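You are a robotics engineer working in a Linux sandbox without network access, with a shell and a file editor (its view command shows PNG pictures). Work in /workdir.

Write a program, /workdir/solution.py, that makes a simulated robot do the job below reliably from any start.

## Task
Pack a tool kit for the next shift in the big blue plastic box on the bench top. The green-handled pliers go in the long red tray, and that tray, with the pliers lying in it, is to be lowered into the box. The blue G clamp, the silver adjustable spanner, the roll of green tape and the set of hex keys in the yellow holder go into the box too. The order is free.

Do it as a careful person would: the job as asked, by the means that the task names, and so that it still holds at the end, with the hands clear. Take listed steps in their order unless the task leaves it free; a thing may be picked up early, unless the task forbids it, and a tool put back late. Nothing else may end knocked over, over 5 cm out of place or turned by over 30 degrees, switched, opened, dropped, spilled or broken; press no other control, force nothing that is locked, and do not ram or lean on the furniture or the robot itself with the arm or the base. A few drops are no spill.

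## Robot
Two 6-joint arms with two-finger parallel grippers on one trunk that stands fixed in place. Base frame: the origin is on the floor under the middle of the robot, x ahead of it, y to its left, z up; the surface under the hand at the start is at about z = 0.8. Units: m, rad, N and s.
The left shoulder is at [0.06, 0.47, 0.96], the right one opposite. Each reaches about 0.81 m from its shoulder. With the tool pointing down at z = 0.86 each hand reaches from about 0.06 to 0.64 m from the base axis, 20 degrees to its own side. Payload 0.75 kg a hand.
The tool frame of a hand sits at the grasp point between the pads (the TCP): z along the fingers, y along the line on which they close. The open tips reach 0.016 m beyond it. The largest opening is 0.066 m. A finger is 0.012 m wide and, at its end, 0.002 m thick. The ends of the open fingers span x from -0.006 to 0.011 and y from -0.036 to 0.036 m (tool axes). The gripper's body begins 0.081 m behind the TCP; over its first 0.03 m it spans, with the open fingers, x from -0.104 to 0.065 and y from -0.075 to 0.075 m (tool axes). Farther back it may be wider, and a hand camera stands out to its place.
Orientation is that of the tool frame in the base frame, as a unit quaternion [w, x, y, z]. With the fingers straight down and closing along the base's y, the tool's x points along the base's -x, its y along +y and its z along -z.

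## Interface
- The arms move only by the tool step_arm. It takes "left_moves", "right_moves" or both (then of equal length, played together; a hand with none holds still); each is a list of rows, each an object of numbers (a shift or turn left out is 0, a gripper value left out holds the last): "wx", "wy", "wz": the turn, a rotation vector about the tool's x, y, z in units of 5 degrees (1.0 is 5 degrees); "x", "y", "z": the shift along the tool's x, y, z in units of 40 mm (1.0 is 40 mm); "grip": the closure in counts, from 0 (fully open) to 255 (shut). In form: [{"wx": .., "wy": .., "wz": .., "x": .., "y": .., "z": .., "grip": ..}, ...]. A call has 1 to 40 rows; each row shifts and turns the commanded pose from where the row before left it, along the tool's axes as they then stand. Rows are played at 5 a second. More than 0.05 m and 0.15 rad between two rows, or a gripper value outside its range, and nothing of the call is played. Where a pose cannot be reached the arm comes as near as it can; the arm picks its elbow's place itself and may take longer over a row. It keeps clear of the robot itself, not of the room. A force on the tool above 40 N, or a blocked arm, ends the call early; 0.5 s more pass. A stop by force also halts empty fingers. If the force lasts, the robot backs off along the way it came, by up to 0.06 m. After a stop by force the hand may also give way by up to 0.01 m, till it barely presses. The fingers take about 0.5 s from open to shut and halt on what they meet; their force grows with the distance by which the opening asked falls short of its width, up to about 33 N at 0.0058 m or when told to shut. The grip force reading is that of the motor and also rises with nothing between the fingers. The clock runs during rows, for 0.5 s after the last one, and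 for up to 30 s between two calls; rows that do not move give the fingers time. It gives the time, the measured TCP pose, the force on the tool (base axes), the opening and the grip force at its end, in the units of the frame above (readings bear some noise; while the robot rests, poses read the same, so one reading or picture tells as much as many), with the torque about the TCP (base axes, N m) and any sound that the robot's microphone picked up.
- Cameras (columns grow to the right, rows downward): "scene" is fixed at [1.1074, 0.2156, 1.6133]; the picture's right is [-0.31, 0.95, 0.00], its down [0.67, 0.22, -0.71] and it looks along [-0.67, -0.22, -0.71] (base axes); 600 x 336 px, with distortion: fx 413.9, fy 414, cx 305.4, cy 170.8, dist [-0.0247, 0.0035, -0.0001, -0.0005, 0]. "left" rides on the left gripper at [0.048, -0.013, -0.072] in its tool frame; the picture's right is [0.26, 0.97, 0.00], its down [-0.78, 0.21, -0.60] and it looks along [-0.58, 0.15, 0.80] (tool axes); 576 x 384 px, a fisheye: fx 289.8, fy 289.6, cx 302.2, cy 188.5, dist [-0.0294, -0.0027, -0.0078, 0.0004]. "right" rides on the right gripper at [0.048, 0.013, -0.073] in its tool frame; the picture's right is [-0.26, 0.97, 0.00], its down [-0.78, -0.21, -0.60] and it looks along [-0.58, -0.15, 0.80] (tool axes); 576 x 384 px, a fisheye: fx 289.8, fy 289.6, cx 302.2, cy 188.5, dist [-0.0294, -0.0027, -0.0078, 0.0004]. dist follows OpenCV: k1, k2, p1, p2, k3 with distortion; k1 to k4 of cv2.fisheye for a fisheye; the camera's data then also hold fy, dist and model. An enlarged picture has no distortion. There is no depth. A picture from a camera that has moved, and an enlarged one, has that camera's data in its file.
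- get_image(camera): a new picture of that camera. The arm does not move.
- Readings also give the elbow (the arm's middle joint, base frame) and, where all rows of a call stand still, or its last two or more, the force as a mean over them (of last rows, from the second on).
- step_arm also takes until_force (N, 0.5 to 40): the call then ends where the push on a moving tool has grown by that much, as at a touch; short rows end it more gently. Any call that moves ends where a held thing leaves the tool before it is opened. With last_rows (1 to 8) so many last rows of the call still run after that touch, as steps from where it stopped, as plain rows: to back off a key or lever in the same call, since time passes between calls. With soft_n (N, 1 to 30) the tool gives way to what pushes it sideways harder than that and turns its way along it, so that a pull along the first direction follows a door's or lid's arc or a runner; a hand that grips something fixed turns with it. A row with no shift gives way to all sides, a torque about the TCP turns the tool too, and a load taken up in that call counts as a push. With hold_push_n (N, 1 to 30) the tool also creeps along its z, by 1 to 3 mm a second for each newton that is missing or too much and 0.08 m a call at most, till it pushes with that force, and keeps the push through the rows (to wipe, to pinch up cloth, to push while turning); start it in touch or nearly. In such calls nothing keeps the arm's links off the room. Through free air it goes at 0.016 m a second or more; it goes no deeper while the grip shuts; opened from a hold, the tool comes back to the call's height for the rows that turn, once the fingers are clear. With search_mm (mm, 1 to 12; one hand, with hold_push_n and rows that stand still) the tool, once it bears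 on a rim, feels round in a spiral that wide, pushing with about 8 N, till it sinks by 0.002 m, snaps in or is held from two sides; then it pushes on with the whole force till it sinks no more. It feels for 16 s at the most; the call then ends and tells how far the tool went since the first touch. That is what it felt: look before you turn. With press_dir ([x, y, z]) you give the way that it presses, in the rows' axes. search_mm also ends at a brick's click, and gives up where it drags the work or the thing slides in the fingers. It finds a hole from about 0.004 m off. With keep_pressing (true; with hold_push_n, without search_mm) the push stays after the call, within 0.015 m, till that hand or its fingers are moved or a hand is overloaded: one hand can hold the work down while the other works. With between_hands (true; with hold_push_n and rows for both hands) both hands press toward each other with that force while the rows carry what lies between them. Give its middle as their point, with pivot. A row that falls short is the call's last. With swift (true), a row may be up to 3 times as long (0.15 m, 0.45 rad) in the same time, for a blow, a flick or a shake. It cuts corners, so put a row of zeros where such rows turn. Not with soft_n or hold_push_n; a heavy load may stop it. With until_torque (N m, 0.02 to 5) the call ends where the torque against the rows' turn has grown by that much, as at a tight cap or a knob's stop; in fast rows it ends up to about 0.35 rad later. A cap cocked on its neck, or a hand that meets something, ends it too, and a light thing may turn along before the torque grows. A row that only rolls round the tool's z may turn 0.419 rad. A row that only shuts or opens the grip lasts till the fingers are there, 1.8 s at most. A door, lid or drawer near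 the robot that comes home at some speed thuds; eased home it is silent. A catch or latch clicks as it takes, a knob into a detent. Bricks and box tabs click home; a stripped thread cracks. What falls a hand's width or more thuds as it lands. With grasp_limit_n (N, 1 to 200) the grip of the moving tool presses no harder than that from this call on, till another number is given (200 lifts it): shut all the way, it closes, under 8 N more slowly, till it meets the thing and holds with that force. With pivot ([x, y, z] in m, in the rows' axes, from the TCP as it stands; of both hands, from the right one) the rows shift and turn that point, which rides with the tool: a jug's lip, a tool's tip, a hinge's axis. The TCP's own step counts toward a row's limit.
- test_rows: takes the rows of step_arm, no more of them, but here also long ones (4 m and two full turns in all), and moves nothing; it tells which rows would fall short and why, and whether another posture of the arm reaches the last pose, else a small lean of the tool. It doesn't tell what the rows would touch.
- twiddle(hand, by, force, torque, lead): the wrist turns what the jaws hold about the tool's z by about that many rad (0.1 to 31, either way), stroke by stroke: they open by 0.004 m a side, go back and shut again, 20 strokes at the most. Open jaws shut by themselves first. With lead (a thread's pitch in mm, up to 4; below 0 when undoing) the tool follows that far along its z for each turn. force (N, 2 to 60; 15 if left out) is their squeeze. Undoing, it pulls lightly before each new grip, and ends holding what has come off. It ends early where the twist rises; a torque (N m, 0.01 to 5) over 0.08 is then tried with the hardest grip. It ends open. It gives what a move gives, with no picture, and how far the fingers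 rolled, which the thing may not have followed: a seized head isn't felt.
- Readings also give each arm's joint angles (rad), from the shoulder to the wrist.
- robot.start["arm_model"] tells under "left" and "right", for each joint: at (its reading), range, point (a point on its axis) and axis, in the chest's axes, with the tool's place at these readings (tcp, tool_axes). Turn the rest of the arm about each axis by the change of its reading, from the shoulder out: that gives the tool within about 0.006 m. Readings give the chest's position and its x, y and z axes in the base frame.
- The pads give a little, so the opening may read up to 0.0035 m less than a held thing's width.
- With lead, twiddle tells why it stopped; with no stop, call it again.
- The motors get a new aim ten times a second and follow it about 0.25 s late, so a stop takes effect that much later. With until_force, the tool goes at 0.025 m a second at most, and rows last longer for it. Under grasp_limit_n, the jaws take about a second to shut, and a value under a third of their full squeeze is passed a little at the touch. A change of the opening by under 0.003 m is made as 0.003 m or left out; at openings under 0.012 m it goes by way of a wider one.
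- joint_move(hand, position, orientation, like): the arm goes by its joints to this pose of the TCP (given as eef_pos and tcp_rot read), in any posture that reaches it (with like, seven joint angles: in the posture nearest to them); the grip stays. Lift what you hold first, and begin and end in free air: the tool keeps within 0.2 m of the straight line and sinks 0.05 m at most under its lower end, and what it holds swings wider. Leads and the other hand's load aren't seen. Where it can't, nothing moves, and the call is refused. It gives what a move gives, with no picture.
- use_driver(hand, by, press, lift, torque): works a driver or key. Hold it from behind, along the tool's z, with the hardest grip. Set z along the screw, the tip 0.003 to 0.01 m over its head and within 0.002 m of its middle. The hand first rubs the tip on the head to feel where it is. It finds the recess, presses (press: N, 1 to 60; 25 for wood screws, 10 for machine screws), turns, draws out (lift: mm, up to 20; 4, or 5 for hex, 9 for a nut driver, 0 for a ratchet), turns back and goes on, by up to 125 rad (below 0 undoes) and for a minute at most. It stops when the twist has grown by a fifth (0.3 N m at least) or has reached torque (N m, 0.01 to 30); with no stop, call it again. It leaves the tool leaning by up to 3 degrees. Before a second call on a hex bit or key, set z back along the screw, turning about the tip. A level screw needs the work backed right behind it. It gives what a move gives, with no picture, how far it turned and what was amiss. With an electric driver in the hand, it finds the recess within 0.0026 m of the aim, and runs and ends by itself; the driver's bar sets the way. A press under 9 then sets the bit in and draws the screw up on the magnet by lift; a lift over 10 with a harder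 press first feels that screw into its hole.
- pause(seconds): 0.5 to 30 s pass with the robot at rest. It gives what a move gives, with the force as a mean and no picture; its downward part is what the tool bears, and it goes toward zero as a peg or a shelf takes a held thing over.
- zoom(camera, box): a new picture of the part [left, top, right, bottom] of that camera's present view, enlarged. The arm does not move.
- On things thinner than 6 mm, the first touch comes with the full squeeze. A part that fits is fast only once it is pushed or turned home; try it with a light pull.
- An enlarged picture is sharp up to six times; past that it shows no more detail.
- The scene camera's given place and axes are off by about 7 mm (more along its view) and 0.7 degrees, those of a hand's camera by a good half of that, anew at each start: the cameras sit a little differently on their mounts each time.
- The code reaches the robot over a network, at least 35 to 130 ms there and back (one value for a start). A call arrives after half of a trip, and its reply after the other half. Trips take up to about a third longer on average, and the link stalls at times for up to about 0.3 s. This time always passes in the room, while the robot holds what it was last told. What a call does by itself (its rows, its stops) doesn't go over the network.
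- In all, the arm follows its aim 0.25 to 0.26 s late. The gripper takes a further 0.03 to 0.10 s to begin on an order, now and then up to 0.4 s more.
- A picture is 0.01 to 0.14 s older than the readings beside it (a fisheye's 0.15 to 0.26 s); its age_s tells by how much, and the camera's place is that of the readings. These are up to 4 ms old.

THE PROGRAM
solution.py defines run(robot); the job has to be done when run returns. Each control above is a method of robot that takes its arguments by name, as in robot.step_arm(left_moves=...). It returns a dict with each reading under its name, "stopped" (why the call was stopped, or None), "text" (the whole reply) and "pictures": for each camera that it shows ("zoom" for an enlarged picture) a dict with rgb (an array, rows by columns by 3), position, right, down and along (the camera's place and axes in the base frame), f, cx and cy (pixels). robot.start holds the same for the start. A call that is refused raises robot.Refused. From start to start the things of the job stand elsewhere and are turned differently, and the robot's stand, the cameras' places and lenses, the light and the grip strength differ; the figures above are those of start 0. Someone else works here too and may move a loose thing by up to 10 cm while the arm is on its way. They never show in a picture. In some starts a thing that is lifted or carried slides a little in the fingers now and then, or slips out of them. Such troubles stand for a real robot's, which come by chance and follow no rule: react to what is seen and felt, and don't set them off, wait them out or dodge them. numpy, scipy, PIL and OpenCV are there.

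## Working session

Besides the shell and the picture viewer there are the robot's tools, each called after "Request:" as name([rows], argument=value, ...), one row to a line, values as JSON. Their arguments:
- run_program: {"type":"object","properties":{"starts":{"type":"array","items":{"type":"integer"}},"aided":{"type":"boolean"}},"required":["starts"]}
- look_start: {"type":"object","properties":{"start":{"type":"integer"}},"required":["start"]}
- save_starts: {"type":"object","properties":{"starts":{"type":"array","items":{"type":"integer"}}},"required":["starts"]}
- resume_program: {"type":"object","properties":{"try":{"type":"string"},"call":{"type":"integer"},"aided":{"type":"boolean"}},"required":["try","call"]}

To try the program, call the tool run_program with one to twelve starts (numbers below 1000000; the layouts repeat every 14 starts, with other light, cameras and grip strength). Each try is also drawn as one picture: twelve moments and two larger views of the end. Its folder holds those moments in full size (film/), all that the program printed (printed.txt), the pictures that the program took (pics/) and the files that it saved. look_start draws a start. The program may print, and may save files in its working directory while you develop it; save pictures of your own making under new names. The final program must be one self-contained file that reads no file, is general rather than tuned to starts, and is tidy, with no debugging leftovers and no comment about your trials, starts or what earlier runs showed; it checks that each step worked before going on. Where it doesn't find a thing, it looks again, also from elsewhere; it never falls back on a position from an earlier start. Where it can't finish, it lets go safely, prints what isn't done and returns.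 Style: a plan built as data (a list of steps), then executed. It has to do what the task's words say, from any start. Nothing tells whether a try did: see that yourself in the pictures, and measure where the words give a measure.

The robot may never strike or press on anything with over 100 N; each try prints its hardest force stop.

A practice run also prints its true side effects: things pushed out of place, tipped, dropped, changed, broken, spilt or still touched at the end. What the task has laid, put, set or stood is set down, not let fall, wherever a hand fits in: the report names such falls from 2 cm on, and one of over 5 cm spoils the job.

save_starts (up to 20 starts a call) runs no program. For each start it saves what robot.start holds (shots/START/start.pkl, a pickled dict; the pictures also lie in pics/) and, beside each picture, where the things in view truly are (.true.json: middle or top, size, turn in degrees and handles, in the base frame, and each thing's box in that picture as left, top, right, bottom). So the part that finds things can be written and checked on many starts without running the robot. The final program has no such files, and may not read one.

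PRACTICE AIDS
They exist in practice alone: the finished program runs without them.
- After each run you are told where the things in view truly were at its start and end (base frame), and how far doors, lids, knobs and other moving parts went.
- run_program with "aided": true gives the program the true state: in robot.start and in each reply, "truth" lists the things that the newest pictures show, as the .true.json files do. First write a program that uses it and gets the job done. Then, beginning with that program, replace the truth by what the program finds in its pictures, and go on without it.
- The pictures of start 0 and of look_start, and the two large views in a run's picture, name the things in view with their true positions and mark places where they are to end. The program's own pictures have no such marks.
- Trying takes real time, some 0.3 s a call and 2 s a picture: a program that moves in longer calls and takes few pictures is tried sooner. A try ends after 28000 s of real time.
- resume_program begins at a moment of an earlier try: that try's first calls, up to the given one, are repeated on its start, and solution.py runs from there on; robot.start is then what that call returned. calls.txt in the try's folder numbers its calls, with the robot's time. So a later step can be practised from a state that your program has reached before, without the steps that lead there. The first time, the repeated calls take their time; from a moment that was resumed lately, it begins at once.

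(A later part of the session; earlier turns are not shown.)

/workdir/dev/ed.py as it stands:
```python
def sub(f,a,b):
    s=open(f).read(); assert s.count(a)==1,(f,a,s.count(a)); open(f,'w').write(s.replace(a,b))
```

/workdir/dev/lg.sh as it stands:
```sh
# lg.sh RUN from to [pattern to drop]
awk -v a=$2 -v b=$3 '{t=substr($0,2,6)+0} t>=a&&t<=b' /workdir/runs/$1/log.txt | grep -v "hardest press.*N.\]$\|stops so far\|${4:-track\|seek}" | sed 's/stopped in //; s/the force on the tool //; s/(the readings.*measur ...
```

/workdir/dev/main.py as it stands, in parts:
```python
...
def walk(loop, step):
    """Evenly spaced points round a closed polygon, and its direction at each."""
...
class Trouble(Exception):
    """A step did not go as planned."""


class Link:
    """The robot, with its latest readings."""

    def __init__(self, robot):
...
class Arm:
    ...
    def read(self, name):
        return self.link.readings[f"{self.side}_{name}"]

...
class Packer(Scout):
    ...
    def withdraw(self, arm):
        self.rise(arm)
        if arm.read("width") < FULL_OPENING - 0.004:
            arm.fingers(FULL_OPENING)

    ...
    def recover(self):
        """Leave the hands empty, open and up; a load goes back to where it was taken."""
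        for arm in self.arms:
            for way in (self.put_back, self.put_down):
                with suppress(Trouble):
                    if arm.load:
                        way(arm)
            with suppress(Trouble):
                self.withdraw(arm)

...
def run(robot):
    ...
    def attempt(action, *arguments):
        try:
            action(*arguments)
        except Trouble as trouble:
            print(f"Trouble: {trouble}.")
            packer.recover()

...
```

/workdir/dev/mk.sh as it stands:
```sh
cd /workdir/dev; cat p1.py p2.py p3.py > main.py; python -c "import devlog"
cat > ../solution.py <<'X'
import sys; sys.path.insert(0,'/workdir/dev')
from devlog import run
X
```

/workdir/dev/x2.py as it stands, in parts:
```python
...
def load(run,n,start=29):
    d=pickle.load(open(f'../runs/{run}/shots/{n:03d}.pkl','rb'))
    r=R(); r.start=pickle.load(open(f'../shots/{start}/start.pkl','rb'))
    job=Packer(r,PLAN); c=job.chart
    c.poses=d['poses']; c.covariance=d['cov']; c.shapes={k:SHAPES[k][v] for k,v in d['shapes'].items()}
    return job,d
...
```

Request:
run_program(starts=[113,114,115,116,117,118,119,120,121,122,123,124], aided=true)

```text
start 113: the program ran to its end; ended at 770 s after 524 calls; force stops 0; side effects: none; picture: runs/044_start113/film.png
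truly, at the start (base frame, m): pliers middle [0.316, 0.437, 0.808], turned 178.0 degrees; pin tray middle [0.404, 0.348, 0.812], turned -8.0 degrees; parts tote middle [0.442, 0.067, 0.86], turned -1.0 degrees; g clamp middle [0.447, -0.216, 0.813], turned -6.0 degrees; adjustable spanner middle [0.461, -0.373, 0.808], turned 157.0 degrees; insulating tape middle [0.702, -0.161, 0.809], turned 83.0 degrees; hex key set middle [0.675, 0.278, 0.814], turned 3.0 degrees
truly, at the end (base frame, m): pliers middle [0.499, 0.117, 0.816], turned -105.0 degrees; pin tray middle [0.503, 0.103, 0.816], turned 74.0 degrees; parts tote middle [0.442, 0.067, 0.86], turned -1.0 degrees; g clamp middle [0.407, -0.061, 0.823], turned 0.0 degrees; adjustable spanner middle [0.428, -0.038, 0.812], turned 179.0 degrees; insulating tape middle [0.371, 0.115, 0.813], turned 149.0 degrees; hex key set middle [0.432, 0.184, 0.818], turned 58.0 degrees
The kit is packed.

start 114: the program ran to its end; ended at 757 s after 501 calls; force stops 0; side effects: none; picture: runs/044_start114/film.png
truly, at the start (base frame, m): pliers middle [0.349, 0.451, 0.808], turned 26.0 degrees; pin tray middle [0.456, 0.314, 0.812], turned 7.0 degrees; parts tote middle [0.48, 0.0, 0.86], turned -90.0 degrees; g clamp middle [0.453, -0.276, 0.813], turned -24.0 degrees; adjustable spanner middle [0.402, -0.443, 0.808], turned -26.0 degrees; insulating tape middle [0.622, -0.382, 0.809], turned -172.0 degrees; hex key set middle [0.664, 0.295, 0.814], turned 106.0 degrees
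truly, at the end (base frame, m): pliers middle [0.43, 0.107, 0.816], turned -176.0 degrees; pin tray middle [0.424, 0.1, 0.816], turned 1.0 degrees; parts tote middle [0.48, 0.0, 0.86], turned -90.0 degrees; g clamp middle [0.399, -0.082, 0.817], turned 0.0 degrees; adjustable spanner middle [0.54, -0.038, 0.812], turned 76.0 degrees; insulating tape middle [0.357, 0.003, 0.813], turned -106.0 degrees; hex key set middle [0.455, 0.015, 0.818], turned 151.0 degrees
Trouble: the pliers did not show where expected.
Trouble: the tape slipped out of the fingers.
The kit is packed.

start 115: the program ran to its end; ended at 584 s after 401 calls; force stops 0; side effects: none; picture: runs/044_start115/film.png
truly, at the start (base frame, m): pliers middle [0.453, 0.511, 0.808], turned -101.0 degrees; pin tray middle [0.419, 0.267, 0.812], turned 175.0 degrees; parts tote middle [0.439, 0.011, 0.86], turned -83.0 degrees; g clamp middle [0.476, -0.253, 0.813], turned 174.0 degrees; adjustable spanner middle [0.482, -0.469, 0.808], turned -8.0 degrees; insulating tape middle [0.684, -0.221, 0.809], turned -117.0 degrees; hex key set middle [0.695, 0.325, 0.814], turned -23.0 degrees
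truly, at the end (base frame, m): pliers middle [0.453, 0.09, 0.816], turned 8.0 degrees; pin tray middle [0.465, 0.1, 0.816], turned 8.0 degrees; parts tote middle [0.439, 0.011, 0.86], turned -83.0 degrees; g clamp middle [0.322, -0.004, 0.817], turned -82.0 degrees; adjustable spanner middle [0.498, -0.057, 0.812], turned 172.0 degrees; insulating tape middle [0.423, 0.021, 0.813], turned -44.0 degrees; hex key set middle [0.525, 0.01, 0.818], turned -38.0 degrees
Trouble: the clamp did not show where expected.
The kit is packed.

start 116: the program ran to its end; ended at 632 s after 441 calls; force stops 0; side effects: none; picture: runs/044_start116/film.png
truly, at the start (base frame, m): pliers middle [0.422, 0.413, 0.808], turned 179.0 degrees; pin tray middle [0.458, 0.309, 0.812], turned 4.0 degrees; parts tote middle [0.505, 0.05, 0.86], turned -90.0 degrees; g clamp middle [0.349, -0.182, 0.813], turned -7.0 degrees; adjustable spanner middle [0.39, -0.395, 0.808], turned 16.0 degrees; insulating tape middle [0.74, -0.279, 0.809], turned -41.0 degrees; hex key set middle [0.684, 0.315, 0.814], turned 28.0 degrees
truly, at the end (base frame, m): pliers middle [0.431, 0.125, 0.816], turned 0.0 degrees; pin tray middle [0.442, 0.132, 0.816], turned 179.0 degrees; parts tote middle [0.505, 0.05, 0.86], turned -90.0 degrees; g clamp middle [0.424, -0.033, 0.827], turned 1.0 degrees; adjustable spanner middle [0.417, -0.022, 0.812], turned 43.0 degrees; insulating tape middle [0.371, 0.049, 0.813], turned 94.0 degrees; hex key set middle [0.567, 0.048, 0.818], turned -30.0 degrees
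The kit is packed.

start 117: the program ran to its end; ended at 655 s after 463 calls; force stops 0; side effects: none; picture: runs/044_start117/film.png
truly, at the start (base frame, m): pliers middle [0.443, 0.501, 0.808], turned -109.0 degrees; pin tray middle [0.377, 0.279, 0.812], turned -10.0 degrees; parts tote middle [0.44, 0.028, 0.86], turned -90.0 degrees; g clamp middle [0.33, -0.222, 0.813], turned 6.0 degrees; adjustable spanner middle [0.372, -0.429, 0.808], turned -20.0 degrees; insulating tape middle [0.637, -0.207, 0.809], turned -144.0 degrees; hex key set middle [0.584, 0.317, 0.814], turned -167.0 degrees
truly, at the end (base frame, m): pliers middle [0.374, 0.12, 0.816], turned 2.0 degrees; pin tray middle [0.386, 0.127, 0.816], turned -180.0 degrees; parts tote middle [0.44, 0.028, 0.86], turned -90.0 degrees; g clamp middle [0.357, -0.052, 0.817], turned 0.0 degrees; adjustable spanner middle [0.365, 0.055, 0.812], turned 0.0 degrees; insulating tape middle [0.514, -0.006, 0.813], turned -159.0 degrees; hex key set middle [0.536, 0.052, 0.818], turned 166.0 degrees
truly, parts that move: emergency stop slides from 0 (shut) to 8 (open) mm: -0 at the start, -0 to -0 on the way, -0 at the end
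The kit is packed.

start 118: the program ran to its end; ended at 623 s after 430 calls; force stops 0; side effects: none; picture: runs/044_start118/film.png
truly, at the start (base frame, m): pliers middle [0.458, 0.446, 0.808], turned -95.0 degrees; pin tray middle [0.43, 0.231, 0.812], turned -8.0 degrees; parts tote middle [0.497, 0.0, 0.86], turned -90.0 degrees; g clamp middle [0.4, -0.261, 0.813], turned 27.0 degrees; adjustable spanner middle [0.455, -0.399, 0.808], turned -179.0 degrees; insulating tape middle [0.66, -0.356, 0.809], turned -31.0 degrees; hex key set middle [0.68, 0.307, 0.814], turned -63.0 degrees
truly, at the end (base frame, m): pliers middle [0.559, 0.094, 0.816], turned -178.0 degrees; pin tray middle [0.548, 0.086, 0.816], turned 2.0 degrees; parts tote middle [0.497, 0.0, 0.86], turned -90.0 degrees; g clamp middle [0.415, -0.083, 0.817], turned 0.0 degrees; adjustable spanner middle [0.518, 0.003, 0.812], turned 1.0 degrees; insulating tape middle [0.563, -0.057, 0.813], turned -38.0 degrees; hex key set middle [0.366, 0.009, 0.818], turned -134.0 degrees
The kit is packed.

start 119: the program ran to its end; ended at 606 s after 418 calls; force stops 0; side effects: none; picture: runs/044_start119/film.png
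truly, at the start (base frame, m): pliers middle [0.338, 0.546, 0.808], turned -38.0 degrees; pin tray middle [0.375, 0.329, 0.812], turned -2.0 degrees; parts tote middle [0.444, 0.05, 0.86], turned -90.0 degrees; g clamp middle [0.315, -0.223, 0.813], turned -159.0 degrees; adjustable spanner middle [0.548, -0.347, 0.808], turned -16.0 degrees; insulating tape middle [0.665, -0.242, 0.809], turned -81.0 degrees; hex key set middle [0.594, 0.37, 0.814], turned -47.0 degrees
truly, at the end (base frame, m): pliers middle [0.504, 0.155, 0.816], turned 179.0 degrees; pin tray middle [0.492, 0.147, 0.816], turned 0.0 degrees; parts tote middle [0.444, 0.05, 0.86], turned -90.0 degrees; g clamp middle [0.31, 0.041, 0.817], turned -89.0 degrees; adjustable spanner middle [0.478, -0.01, 0.812], turned 1.0 degrees; insulating tape middle [0.398, 0.077, 0.813], turned -40.0 degrees; hex key set middle [0.502, 0.063, 0.818], turned -16.0 degrees
The kit is packed.

start 120: the program ran to its end; ended at 575 s after 382 calls; force stops 0; side effects: none; picture: runs/044_start120/film.png
truly, at the start (base frame, m): pliers middle [0.401, 0.509, 0.808], turned 180.0 degrees; pin tray middle [0.435, 0.329, 0.812], turned -91.0 degrees; parts tote middle [0.45, -0.01, 0.86], turned -99.0 degrees; g clamp middle [0.547, -0.285, 0.813], turned 157.0 degrees; adjustable spanner middle [0.541, -0.437, 0.808], turned 177.0 degrees; insulating tape middle [0.754, -0.375, 0.809], turned -129.0 degrees; hex key set middle [0.65, 0.38, 0.814], turned -34.0 degrees
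truly, at the end (base frame, m): pliers middle [0.515, 0.075, 0.816], turned 173.0 degrees; pin tray middle [0.506, 0.068, 0.816], turned -8.0 degrees; parts tote middle [0.45, -0.01, 0.86], turned -99.0 degrees; g clamp middle [0.332, -0.002, 0.817], turned -99.0 degrees; adjustable spanner middle [0.541, -0.05, 0.812], turned -144.0 degrees; insulating tape middle [0.414, -0.089, 0.813], turned 160.0 degrees; hex key set middle [0.456, -0.01, 0.818], turned -9.0 degrees
The kit is packed.

start 121: the program ran to its end; ended at 663 s after 475 calls; force stops 0; side effects: none; picture: runs/044_start121/film.png
truly, at the start (base frame, m): pliers middle [0.317, 0.561, 0.808], turned -177.0 degrees; pin tray middle [0.497, 0.328, 0.812], turned -177.0 degrees; parts tote middle [0.358, 0.057, 0.86], turned 178.0 degrees; g clamp middle [0.357, -0.261, 0.813], turned -179.0 degrees; adjustable spanner middle [0.315, -0.371, 0.808], turned 179.0 degrees; insulating tape middle [0.612, -0.1, 0.809], turned -167.0 degrees; hex key set middle [0.526, 0.421, 0.814], turned -27.0 degrees; oil bottle cap middle [0.72, 0.182, 1.003], turned -90.0 degrees
truly, at the end (base frame, m): pliers middle [0.376, 0.194, 0.816], turned 178.0 degrees; pin tray middle [0.363, 0.187, 0.816], turned 178.0 degrees; parts tote middle [0.356, 0.057, 0.86], turned 178.0 degrees; g clamp middle [0.271, -0.025, 0.817], turned -94.0 degrees; adjustable spanner middle [0.366, -0.018, 0.812], turned -76.0 degrees; insulating tape middle [0.438, 0.016, 0.813], turned 175.0 degrees; hex key set middle [0.418, 0.103, 0.818], turned 12.0 degrees; route card middle [0.625, 0.5, 0.801], turned -90.0 degrees
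The kit is packed.

start 122: the program ran to its end; ended at 746 s after 509 calls; force stops 0; side effects: none; picture: runs/044_start122/film.png
truly, at the start (base frame, m): pliers middle [0.373, 0.433, 0.808], turned 167.0 degrees; pin tray middle [0.435, 0.293, 0.812], turned -179.0 degrees; parts tote middle [0.49, 0.05, 0.86], turned -90.0 degrees; g clamp middle [0.408, -0.197, 0.813], turned 10.0 degrees; adjustable spanner middle [0.376, -0.387, 0.808], turned -32.0 degrees; insulating tape middle [0.652, -0.157, 0.809], turned 179.0 degrees; hex key set middle [0.689, 0.27, 0.814], turned -3.0 degrees
truly, at the end (base frame, m): pliers middle [0.416, 0.125, 0.816], turned 1.0 degrees; pin tray middle [0.43, 0.133, 0.816], turned 0.0 degrees; parts tote middle [0.49, 0.05, 0.86], turned -90.0 degrees; g clamp middle [0.411, -0.03, 0.823], turned 1.0 degrees; adjustable spanner middle [0.421, -0.013, 0.812], turned 0.0 degrees; insulating tape middle [0.391, 0.061, 0.813], turned -67.0 degrees; hex key set middle [0.538, 0.026, 0.818], turned -60.0 degrees
Trouble: the spanner did not show where expected.
The kit is packed.

start 123: the program ran to its end; ended at 694 s after 471 calls; force stops 0; side effects: none; picture: runs/044_start123/film.png
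truly, at the start (base frame, m): pliers middle [0.379, 0.43, 0.808], turned 58.0 degrees; pin tray middle [0.383, 0.212, 0.812], turned -169.0 degrees; parts tote middle [0.408, -0.106, 0.86], turned -84.0 degrees; g clamp middle [0.389, -0.356, 0.813], turned 4.0 degrees; adjustable spanner middle [0.42, -0.477, 0.808], turned 0.0 degrees; insulating tape middle [0.718, -0.353, 0.809], turned -175.0 degrees; hex key set middle [0.648, 0.149, 0.814], turned 104.0 degrees
truly, at the end (base frame, m): pliers middle [0.269, -0.124, 0.816], turned 95.0 degrees; pin tray middle [0.26, -0.113, 0.816], turned 95.0 degrees; parts tote middle [0.408, -0.106, 0.86], turned -84.0 degrees; g clamp middle [0.489, -0.164, 0.817], turned 7.0 degrees; adjustable spanner middle [0.463, -0.059, 0.812], turned 53.0 degrees; insulating tape middle [0.357, -0.019, 0.813], turned -120.0 degrees; hex key set middle [0.361, -0.144, 0.818], turned 96.0 degrees
The kit is packed.

start 124: the program ran to its end; ended at 558 s after 358 calls; force stops 0; side effects: none; picture: runs/044_start124/film.png
truly, at the start (base frame, m): pliers middle [0.498, 0.403, 0.808], turned 31.0 degrees; pin tray middle [0.447, 0.264, 0.812], turned -166.0 degrees; parts tote middle [0.44, -0.019, 0.86], turned -90.0 degrees; g clamp middle [0.4, -0.309, 0.813], turned 0.0 degrees; adjustable spanner middle [0.405, -0.411, 0.808], turned 6.0 degrees; insulating tape middle [0.66, -0.343, 0.809], turned 72.0 degrees; hex key set middle [0.631, 0.296, 0.814], turned -112.0 degrees
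truly, at the end (base frame, m): pliers middle [0.402, 0.064, 0.816], turned 0.0 degrees; pin tray middle [0.415, 0.072, 0.816], turned -1.0 degrees; parts tote middle [0.44, -0.02, 0.86], turned -90.0 degrees; g clamp middle [0.37, -0.087, 0.817], turned 0.0 degrees; adjustable spanner middle [0.491, -0.006, 0.812], turned -180.0 degrees; insulating tape middle [0.514, -0.09, 0.813], turned 47.0 degrees; hex key set middle [0.307, -0.013, 0.818], turned -150.0 degrees
The kit is packed.
```

```bash
cd /workdir/dev; for s in 113 114 115 116 117 118 119 120 121 122 123 124; do echo -n "$s: "; awk '/PICK pliers/{p=1} p&&/LAY/{l=1} l&&/ -> /{print; n++} n>=1{exit}' ../runs/044_start$s/log.txt | sed 's/.*-> //' | cut -c1-100; done; for s in 114 115 122; do grep -B4 "TROUBLE.*show" ../runs/044_start$s/log.txt | grep "adopt\|TROUBLE\|FAIL" | cut -c1-150; grep "PICK" ../runs/044_start$s/log.txt | cut -c1-40 | tr '\n' ' '; echo; done
```

```text
113: (509.9 390.7 892.0 | 0.1 13.0 yaw 19.5) miss [ 0.   2.2 -3.8] 0.5 L523 b2.4/-9.8 D80
114: (466.6 317.2 892.0 | -0.1 13.6 yaw 6.7) miss [-0.5  1.5 -3.6] 0.5 L494 b2.3/-10.0 D75
115: (431.7 266.9 892.0 | -0.0 2.9 yaw -5.6) miss [ 0.5  3.1 -1.2] 0.6 L458 b1.4/-11.2 D70
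116: (463.0 309.6 892.0 | 0.3 11.3 yaw 3.6) miss [ 0.9  0.2 -2.3] 0.4 L484 b2.5/-10.0 D74
117: (381.6 277.7 892.0 | 0.5 5.3 yaw -8.7) miss [-0.7  3.   2.2] 0.4 L414 b1.5/-11.6 D63
118: (448.0 274.0 892.0 | -0.2 13.4 yaw -7.2) miss [-1.   2.7 -0.9] 0.6 L504 b1.4/-10.8 D77
119: (384.6 328.8 892.0 | -0.2 19.9 yaw -1.5) miss [ 0.7  1.4 -2.6] 0.7 L433 b2.6/-10.2 D65
120: (434.5 321.1 892.0 | 0.1 5.0 yaw -91.0) miss [-0.2  1.7 -2.3] 0.5 L429 b1.8/-11.1 D66
121: (446.4 371.5 892.0 | 0.7 -1.3 yaw -26.9) miss [ 0.7  3.5 -3.2] 0.9 L420 b2.1/-10.9 D65
122: (446.1 321.7 892.0 | 0.2 11.2 yaw 1.2) miss [ 1.2  2.5 -1.1] 0.2 L475 b2.0/-10.4 D72
123: (395.6 212.4 892.0 | -0.4 21.4 yaw 10.8) miss [ 0.1  1.5 -3.7] 0.8 L482 b2.3/-10.2 D74
124: (456.0 268.4 892.0 | 0.3 12.0 yaw 14.6) miss [ 0.8  0.2 -1.8] 0.4 L495 b13.3/1.0 D76
[  74.2]   v15 left track pliers 0.43/0.64 FAIL (347.7 458.5 799.5 | 0.0 -0.1 yaw 26.7) err [-45.9  12.8   1.5] yaw -51.3
[  74.2]   v15 adopt pliers (381.1 446.1 799.9 | -0.0 -0.0 yaw 64.3) err [-9.1  3.8  1.9] yaw -13.7
[  74.2] TROUBLE the pliers did not show where expected
[  44.2] PICK pliers left cost 0.00 hand [  85.3] PICK pliers left cost 0.02 hand [ 138.8] PICK pliers left cost 0.39 hand [ 227.8] PICK tray left cost 3.06 hand ( [ 326.7] PICK spanner right cost 1.38 ha [ 439.5] PICK clamp right cost 1.46 hand [ 530.2] PICK hex keys left cost 2.58 ha [ 626.4] PICK tape right cost 0.40 hand  [ 671.5] PICK tape right cost 0.30 hand  
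[ 312.7]   v50 right track clamp 0.02/0.27 FAIL (480.7 -251.9 800.2 | -0.3 0.0 yaw 173.7) err [99.7 -9.9  0.2] yaw -8.3
[ 312.7] TROUBLE the clamp did not show where expected
[  32.2] PICK pliers left cost 0.24 hand [ 106.4] PICK tray left cost 3.87 hand ( [ 203.3] PICK spanner right cost 2.88 ha [ 288.9] PICK clamp right cost 0.16 hand [ 321.0] PICK clamp right cost 1.03 hand [ 423.9] PICK hex keys left cost 2.30 ha [ 507.1] PICK tape right cost 1.34 hand  
[ 319.5]   v45 right track spanner 0.11/0.76 FAIL (376.6 -383.4 799.9 | 0.1 -0.0 yaw -32.2) err [-84.4 -24.4  -0.1] yaw 0.8
[ 319.5] TROUBLE the spanner did not show where expected
[  44.2] PICK tray left cost 0.00 hand ( [ 106.2] PICK pliers left cost 0.00 hand [ 182.5] PICK tray left cost 2.74 hand ( [ 279.7] PICK spanner right cost 1.18 ha [ 329.3] PICK spanner right cost 2.37 ha [ 419.9] PICK clamp right cost 3.54 hand [ 488.6] PICK clamp right cost 0.25 hand [ 579.1] PICK hex keys left cost 5.61 ha [ 663.4] PICK tape right cost 3.14 hand  
```

```bash
cd /workdir/dev; cat > y7.py <<'E'
import glob,pickle,sys,numpy as np
# true moves of things that the robot was not holding
for d in sorted(sum((glob.glob('/workdir/runs/'+a) for a in sys.argv[1:]),[])):
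    last={}; out=[]; held=set()
    for f in sorted(glob.glob(d+'/shots/*.pkl')):
        s=pickle.load(open(f,'rb')); held|={l[0] for l in s['loads'].values()}
        if 'tray' in held: held.add('pliers')
        for n,t in s['truth'].items():
            c=np.array(t['centre'])
            if n in last and n not in held and np.linalg.norm(c-last[n])>.008: out.append(f"{n} {1000*np.linalg.norm(c-last[n]):.0f}mm@v{f[-7:-4]}")
            last[n]=c
    print(d.split('/')[-1],out)
E
python y7.py '044_*'
```

```text
044_start113 []
044_start114 ['pliers 49mm@v015', 'pliers 9mm@v020', 'tape 9mm@v081']
044_start115 ['clamp 96mm@v050']
044_start116 []
044_start117 []
044_start118 []
044_start119 []
044_start120 []
044_start121 []
044_start122 ['spanner 89mm@v045']
044_start123 []
044_start124 []
```

```bash
cd /workdir/dev; sh lg.sh 044_start114 44 145 'track [bthcs]\|seek' | grep -v " l4 F" | cut -c1-165; python tile.py 2>&1 | tail -2; cat tile.py
```

```text
[  44.2]   v12 left track pliers 1.00/0.23 ok (348.5 458.4 799.6 | 0.0 -0.1 yaw 26.5) err [2.9 0.7 1.6] yaw 0.5
[  44.2] CHOSE pliers 0 (-14.1 0.0 21.1 | 0.0 -13.0 yaw 0.0) L 443
[  44.2] PICK pliers left cost 0.00 hand (13.0 0.0 19.0 | 0.0 0.0 yaw 0.0) armerr [-2.8  0.6 -1.7] [ 0.2 -0.8 -0. ]
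[  45.9]    #13 l2 F [-9  4 -2] w 66.0 grip 0 gf 0.1
[  48.3]    #14 l9 F [15 -2  3] w 66.0 -> (360.2 464.1 978.0 | 0.0 -0.1 yaw 26.5) miss [0.4 0.3 0.1] 0.6 L369 b13.3/-1.1
[  48.3]   v13 scene track pliers 0.95/1.00 ok (348.4 458.4 799.6 | 0.0 -0.1 yaw 26.5) err [2.7 0.7 1.6] yaw 0.5
[  49.9]   v14 left track pliers 1.00/0.56 ok (347.8 458.6 799.5 | 0.0 -0.1 yaw 26.6) err [2.2 0.9 1.5] yaw 0.6
[  51.6]    #18 l3 F [2 0 6] w 66.0 -> (360.8 465.0 971.2 | -1.0 -0.7 yaw 26.5) miss [ 0.1 -0.  -0.8] 0.6 L365 b-0.3/-14.6
[  52.9]    #19 l3 F [1 0 7] w 66.0 -> (360.7 464.9 964.6 | -1.0 -0.7 yaw 26.5) miss [0.8 0.  0.3] 0.3 L362 b-0.6/-14.9
[  54.2]    #20 l3 F [2 1 8] w 66.0 -> (360.5 464.9 958.0 | -0.9 -0.6 yaw 26.5) miss [-0.3  0.3  1.1] 0.4 L358 b-0.1/-14.4
[  55.4]    #21 l3 F [ 2 -1  8] w 66.0 -> (360.4 464.8 951.3 | -0.9 -0.6 yaw 26.5) miss [ 0.  -0.1 -0.9] 0.2 L354 b0.4/-14.0
[  56.7]    #22 l3 F [2 1 6] w 66.0 -> (360.2 464.7 944.7 | -0.8 -0.6 yaw 26.5) miss [0.9 1.1 0.3] 0.4 L351 b-0.9/-15.2
[  58.0]    #23 l3 F [2 2 8] w 66.0 -> (360.1 464.7 938.1 | -0.7 -0.5 yaw 26.5) miss [-0.2  0.1 -0.2] 0.3 L347 b0.0/-14.4
[  59.2]    #24 l3 F [1 2 7] w 66.0 -> (360.0 464.6 931.4 | -0.7 -0.5 yaw 26.5) miss [-0.2 -0.4 -0. ] 0.2 L344 b-0.0/-14.4
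[  60.5]    #25 l3 F [ 3 -1  7] w 66.0 -> (359.9 464.6 924.8 | -0.6 -0.5 yaw 26.5) miss [-0.3 -0.2 -0.3] 0.2 L341 b-0.6/-14.9
[  61.7]    #26 l3 F [3 0 8] w 66.0 -> (359.8 464.6 918.2 | -0.5 -0.4 yaw 26.6) miss [ 0.2 -0.4  0.4] 0.3 L339 b-0.1/-14.5
[  63.0]    #27 l3 F [2 2 7] w 66.0 -> (359.7 464.5 911.6 | -0.5 -0.4 yaw 26.6) miss [ 0.6  1.1 -0.1] 0.3 L336 b-0.3/-14.7
[  64.3]    #28 l3 F [3 1 7] w 66.0 -> (359.6 464.5 904.9 | -0.4 -0.4 yaw 26.6) miss [-0.5 -0.1  0.2] 0.2 L332 b0.3/-14.1
[  65.5]    #29 l3 F [ 0 -1  4] w 66.0 -> (359.6 464.5 898.3 | -0.4 -0.3 yaw 26.6) miss [-1.2 -1.2 -0.5] 0.3 L328 b-1.2/-15.5
[  66.8]    #30 l3 F [-2 -1  2] w 66.0 -> (359.5 464.4 891.7 | -0.3 -0.3 yaw 26.6) miss [1.3 0.2 0.4] 0.3 L327 b-2.1/-16.5
[  68.0]    #31 l3 F [ 2 -1  6] w 66.0 -> (359.5 464.4 885.1 | -0.2 -0.3 yaw 26.6) miss [1.6 0.1 0.4] 0.3 L325 b-0.1/-14.4
[  69.3]    #32 l3 F [3 2 7] w 66.0 -> (359.4 464.4 878.4 | -0.2 -0.2 yaw 26.6) miss [ 0.4  0.2 -0.3] 0.3 L322 b-0.0/-14.4
[  70.6]    #33 l3 F [3 1 8] w 66.0 -> (359.4 464.4 871.8 | -0.1 -0.2 yaw 26.6) miss [-0.6  0.1  0.3] 0.4 L320 b-0.0/-14.4
[  71.8]    #34 l3 F [-2 -1  4] w 66.0 -> (359.4 464.4 865.2 | -0.0 -0.2 yaw 26.6) miss [-0.1 -0.8 -0.3] 0.3 L318 b-1.3/-15.6
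[  73.1]    #35 l3 F [2 0 7] w 66.0 -> (359.4 464.4 858.6 | 0.0 -0.1 yaw 26.6) miss [0.5 0.7 0.4] 0.5 L315 b-0.3/-14.7
[  74.2]   v15 left track pliers 0.43/0.64 FAIL (347.7 458.5 799.5 | 0.0 -0.1 yaw 26.7) err [-45.9  12.8   1.5] yaw -51.3
[  74.2]   v15 adopt pliers (381.1 446.1 799.9 | -0.0 -0.0 yaw 64.3) err [-9.1  3.8  1.9] yaw -13.7
[  74.2] TROUBLE the pliers did not show where expected
[  81.5]    #38 l10 F [ 1  1 -9] w 66.0 -> (360.1 467.3 978.0 | 0.4 0.3 yaw 26.8) miss [-0.3 -1.4  0.1] 0.5 L370 b12.6/-1.7
[  81.5] FIND tray cpu 47
[  84.2]    #39 l10 F [-13   7  -6] w 66.0 -> (402.1 337.0 993.0 | 0.0 0.0 yaw -21.2) miss [-0.3  2.  -1.6] 0.5 L436 b0.1/-13.2
[  85.3]   v16 left track pliers 1.00/0.66 ok (381.0 445.5 799.9 | -0.0 -0.0 yaw 64.6) err [-9.3  3.3  1.9] yaw -13.4
[  85.3] PICK pliers left cost 0.02 hand (34.2 0.0 19.0 | 0.0 0.0 yaw 0.0) armerr [-3.1  0.6 -1.7] [-0.3  0.6 -0.1]
[  86.8]    #42 l2 F [-11   4  -4] w 66.0 grip 0 gf 0.1
[  90.5]    #43 l15 F [14 -2  2] w 66.0 -> (396.3 476.5 978.0 | -0.0 -0.0 yaw 64.5) miss [ 1.  -2.4  2.1] 0.6 L400 b12.1/-1.7
[  90.5]   v17 scene track pliers 1.00/0.97 ok (381.5 445.4 799.8 | -0.0 -0.1 yaw 64.7) err [-8.7  3.2  1.8] yaw -13.3
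[  92.0]   v18 left track pliers 0.99/0.48 ok (381.3 445.3 799.8 | -0.0 -0.1 yaw 64.8) err [-8.9  3.1  1.8] yaw -13.2
[  93.6]    #47 l3 F [ 1 -1  5] w 66.0 -> (397.3 474.5 970.0 | -1.3 -0.4 yaw 64.4) miss [0.1 0.2 2. ] 0.4 L396 b0.2/-13.6
[  96.3]    #49 l3 F [ 3 -1  7] w 66.0 -> (396.9 475.0 952.9 | -1.1 -0.4 yaw 64.5) miss [ 0.4 -0.4  0.8] 0.3 L387 b0.0/-13.8
[  97.5]    #50 l3 F [ 3 -1  7] w 66.0 -> (396.8 475.2 944.3 | -1.0 -0.3 yaw 64.5) miss [ 0.5  1.6 -0.5] 0.4 L384 b-0.1/-13.9
[  98.8]    #51 l3 F [2 0 7] w 66.0 -> (396.6 475.4 935.8 | -0.9 -0.3 yaw 64.5) miss [-0.3  0.5  0.1] 0.3 L379 b0.3/-13.4
[ 100.0]    #52 l3 F [2 2 8] w 66.0 -> (396.4 475.5 927.2 | -0.8 -0.3 yaw 64.5) miss [ 0.2 -0.4 -0. ] 0.3 L375 b0.4/-13.4
[ 101.3]    #53 l3 F [ 2 -1  8] w 66.0 -> (396.3 475.7 918.7 | -0.7 -0.3 yaw 64.6) miss [-0.9 -0.5 -0.4] 0.3 L371 b0.0/-13.7
[ 102.6]    #54 l3 F [3 0 8] w 66.0 -> (396.2 475.8 910.1 | -0.6 -0.2 yaw 64.6) miss [ 0.8  0.2 -0.3] 0.3 L369 b-0.1/-13.8
[ 103.8]    #55 l3 F [2 1 7] w 66.0 -> (396.1 475.9 901.6 | -0.5 -0.2 yaw 64.6) miss [ 0.3  0.6 -0.4] 0.1 L365 b0.1/-13.6
[ 105.1]    #56 l3 F [3 1 7] w 66.0 -> (396.0 476.0 893.1 | -0.4 -0.2 yaw 64.7) miss [-0.5  0.1  0.3] 0.2 L361 b-0.2/-13.9
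[ 106.3]    #57 l3 F [3 0 6] w 66.0 -> (396.0 476.1 884.5 | -0.3 -0.2 yaw 64.7) miss [-0.6 -0.  -0.5] 0.1 L359 b-0.1/-13.8
[ 107.6]    #58 l3 F [1 0 4] w 66.0 -> (395.9 476.2 876.0 | -0.2 -0.1 yaw 64.7) miss [ 0.3 -0.3 -0. ] 0.1 L357 b-0.6/-14.4
[ 108.9]    #59 l3 F [2 0 7] w 66.0 -> (395.9 476.2 867.4 | -0.1 -0.1 yaw 64.7) miss [-0.1 -0.4  0. ] 0.1 L354 b0.2/-13.6
[ 110.2]    #60 l3 F [ 4 -1  7] w 66.0 -> (395.9 476.2 858.9 | -0.0 -0.1 yaw 64.8) miss [ 0.2 -0.6  0.3] 0.3 L352 b-0.3/-14.0
[ 111.5]   v19 left track pliers 0.99/0.49 ok (381.0 444.9 799.8 | -0.0 -0.1 yaw 63.9) err [-9.3  2.6  1.8] yaw -14.1
[ 113.2]    #63 l3 F [1 1 6] w 66.0 -> (396.0 475.6 848.9 | -0.0 -0.1 yaw 63.9) miss [0.1 1.5 0. ] 0.5 L349 b-0.0/-13.8
[ 114.5]    #64 l3 F [3 0 7] w 66.0 -> (396.0 476.5 842.1 | 0.2 0.0 yaw 64.2) miss [0.6 0.5 1.2] 0.2 L348 b-0.1/-13.8
[ 115.8]    #65 l3 F [3 0 6] w 66.0 -> (396.0 476.0 835.4 | 0.1 -0.0 yaw 64.1) miss [ 0.6 -0.3  0.4] 0.2 L347 b0.0/-13.7
[ 117.0]    #66 l3 F [4 2 7] w 66.0 -> (396.0 475.7 828.6 | 0.1 -0.0 yaw 64.0) miss [0.1 0.  0.2] 0.4 L343 b-0.4/-14.2
[ 118.3]    #67 l3 F [ 3 -1  6] w 66.0 -> (396.0 475.6 821.9 | -0.0 -0.1 yaw 63.9) miss [-0.1 -1.3 -0.1] 0.4 L343 b-0.1/-13.9
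[ 119.6]    #68 l2 F [ 5 -1  6] w 44.0 grip 86 gf 0.0
[ 120.8]    #69 l3 F [ 0 -1  7] w 44.0 -> (396.0 475.6 817.9 | -0.0 -0.1 yaw 63.9) miss [-0.5 -0.8 -0.3] 0.3 L342 b-0.5/-14.3
[ 122.1]    #70 l3 F [ 2  0 11] w 43.7 -> (396.0 475.6 814.6 | -0.0 -0.1 yaw 63.9) miss [-0.   0.6  0.8] 0.3 L342 b-3.4/-17.2
[ 123.4]    #71 l3 F [ 3 -2 19] w 42.8 -> (396.0 475.6 811.6 | -0.0 -0.1 yaw 63.9) miss [0.5 0.3 3.4] 0.5 L340 b-14.3/-28.0
[ 123.4]   FLOOR dz 0.9 b -14.3
[ 124.6]    #72 l3 F [ 2 -2 -8] w 44.0 -> (396.0 475.6 818.9 | -0.0 -0.1 yaw 63.9) miss [4.3 0.2 8.3] 2.0 L341 b14.3/0.5
[ 125.8]    #73 l3 F [-14  -1   3] w 44.0 -> (396.0 475.6 818.9 | -0.0 -0.1 yaw 63.9) miss [ 0.7  0.6 -1.6] 0.6 L343 b0.1/-13.6
[ 127.1]    #74 l2 F [-5  0  4] w 34.4 grip 255 gf 31.2
[ 129.2]    #75 l2 F [6 0 1] w 46.5 grip 76 gf 0.1
[ 130.9]    #76 l5 F [ -3   2 -11] w 46.5 -> (396.6 476.1 833.2 | 0.5 0.2 yaw 63.9) miss [ 0.5  0.  -3.1] 0.5 L348 b13.1/-0.6
[ 132.8]    #77 l6 F [ -3   0 -10] w 46.5 -> (396.6 476.1 857.2 | 0.5 0.2 yaw 63.9) miss [-0.2 -0.5  0.3] 0.0 L353 b13.0/-0.7
[ 133.9]   v20 left track pliers 1.00/0.41 ok (382.3 447.4 800.0 | 0.1 0.1 yaw 63.3) err [-0.   1.1  2. ] yaw -0.7
[ 137.1]    #80 l10 F [-1  1 -9] w 46.5 -> (395.9 474.6 978.0 | 0.4 0.0 yaw 64.0) miss [-0.4 -1.  -0.1] 0.3 L403 b12.6/-1.2
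[ 138.8]    #81 l2 F [ 2  0 -8] w 66.0 grip 0 gf 0.1
[ 138.8] CHOSE pliers 1 (13.9 -0.0 20.5 | 0.0 -12.5 yaw 180.0) L 526
[ 138.8] PICK pliers left cost 0.39 hand (7.0 0.0 19.0 | 0.0 0.0 yaw 180.0) armerr [-3.2 -0.4 -1.4] [-0.2  0.1 -0.3]
[ 140.2]    #82 l2 F [ 2  0 -7] w 66.0 grip 0 gf 0.1
                          ~~~~~~~~^^^
IndexError: list index out of range
import sys,cv2,numpy as np
def tile(ims,cols,out,labels=None):
    ims=[cv2.imread(i) if isinstance(i,str) else i for i in ims]
    H=max(i.shape[0] for i in ims);W=max(i.shape[1] for i in ims)
    rows=(len(ims)+cols-1)//cols
    o=np.zeros((rows*H,cols*W,3),np.uint8)
    for k,i in enumerate(ims):
        r,c=divmod(k,cols); o[r*H:r*H+i.shape[0],c*W:c*W+i.shape[1]]=i
        if labels: cv2.putText(o,str(labels[k]),(c*W+4,r*H+16),0,.5,(0,255,255),1)
    cv2.imwrite(out,o)
if __name__=='__main__':
    tile(sys.argv[3:],int(sys.argv[2]),sys.argv[1],[s.split('/')[-1] for s in sys.argv[3:]])
```

```bash
cd /workdir/dev; D=../runs/044_start114/ov; python tile.py t.png 2 $D/014.jpg $D/015.jpg $D/019.jpg $D/020.jpg
```

```text
(no output)
```

View /workdir/dev/t.png

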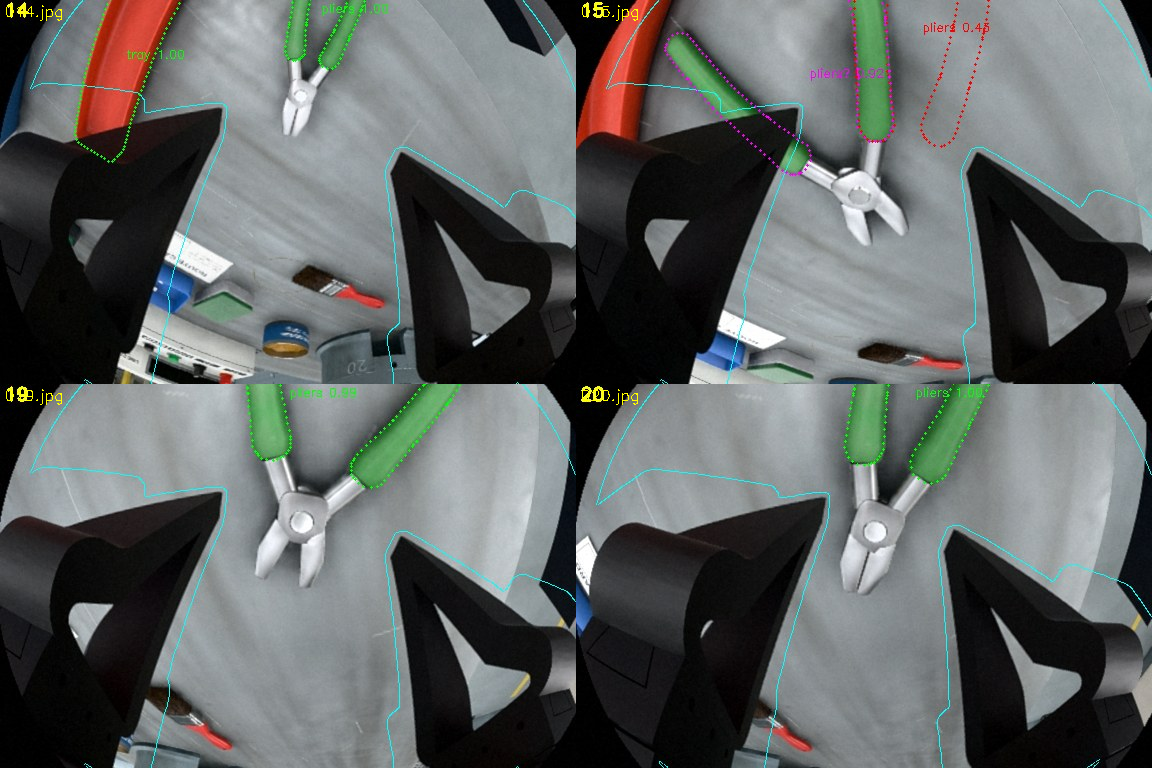

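```bash
cd /workdir/dev; cat > e2.py <<'E'
from ed import sub
sub('p3.py','''        except Trouble as trouble:
            print(f"Trouble: {trouble}.")''','''        except FAULTS as fault:
            print(f"Trouble: {fault}.")''')
sub('p3.py','''                with suppress(Trouble):
                    if arm.load:''','''                with suppress(*FAULTS):
                    if arm.load:''')
sub('p3.py','''            with suppress(Trouble):
                self.withdraw(arm)''','''            with suppress(*FAULTS):
                self.withdraw(arm)''')
sub('p2.py','''    """A step did not go as planned."""

''','''    """A step did not go as planned."""


FAULTS = (Trouble, ValueError, cv2.error)   # the last two come of a picture that cannot be made sense of

''')
E
python e2.py; cat > lint.py <<'E'
import ast,re,collections,sys
s=open('main.py').read(); t=ast.parse(s)
for i,l in enumerate(s.split('\n'),1):
    if len(l)>120 or l!=l.rstrip(): print('line',i,len(l))
words=collections.Counter(re.findall(r'[A-Za-z_]\w*',re.sub(r'#.*|""".*?"""','',s)))
names=set()
for n in ast.walk(t):
    if isinstance(n,(ast.FunctionDef,ast.ClassDef)): names.add(n.name)
    if isinstance(n,ast.Name) and isinstance(n.ctx,ast.Store): names.add(n.id)
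    if isinstance(n,ast.Attribute) and isinstance(n.ctx,ast.Store): names.add(n.attr)
    if isinstance(n,ast.alias): names.add(n.asname or n.name)
print('once',[n for n in names if words[n]<2])
for f in ast.walk(t):
    if isinstance(f,ast.FunctionDef):
        st={n.id for n in ast.walk(f) if isinstance(n,ast.Name) and isinstance(n.ctx,ast.Store)}|{a.arg for a in f.args.args}
        ld={n.id for n in ast.walk(f) if isinstance(n,ast.Name) and isinstance(n.ctx,ast.Load)}
        if st-ld-{'_','self'}: print(f.name,st-ld-{'_','self'})
E
sh mk.sh; python lint.py; cat > fin.sh <<'E'
cd /workdir/dev; cat p1.py p2.py p3.py > main.py; cp main.py ../solution.py; cd ..; python -c "import solution"; rm -rf __pycache__; wc -l solution.py; md5sum solution.py
E
sh fin.sh; for k in 1 2 3; do cp p$k.py p$k.bak; done
```

```text
once ['__post_init__', 'run']
1865 solution.py
e77fd055c747834fad283d922c8533e6  solution.py
```

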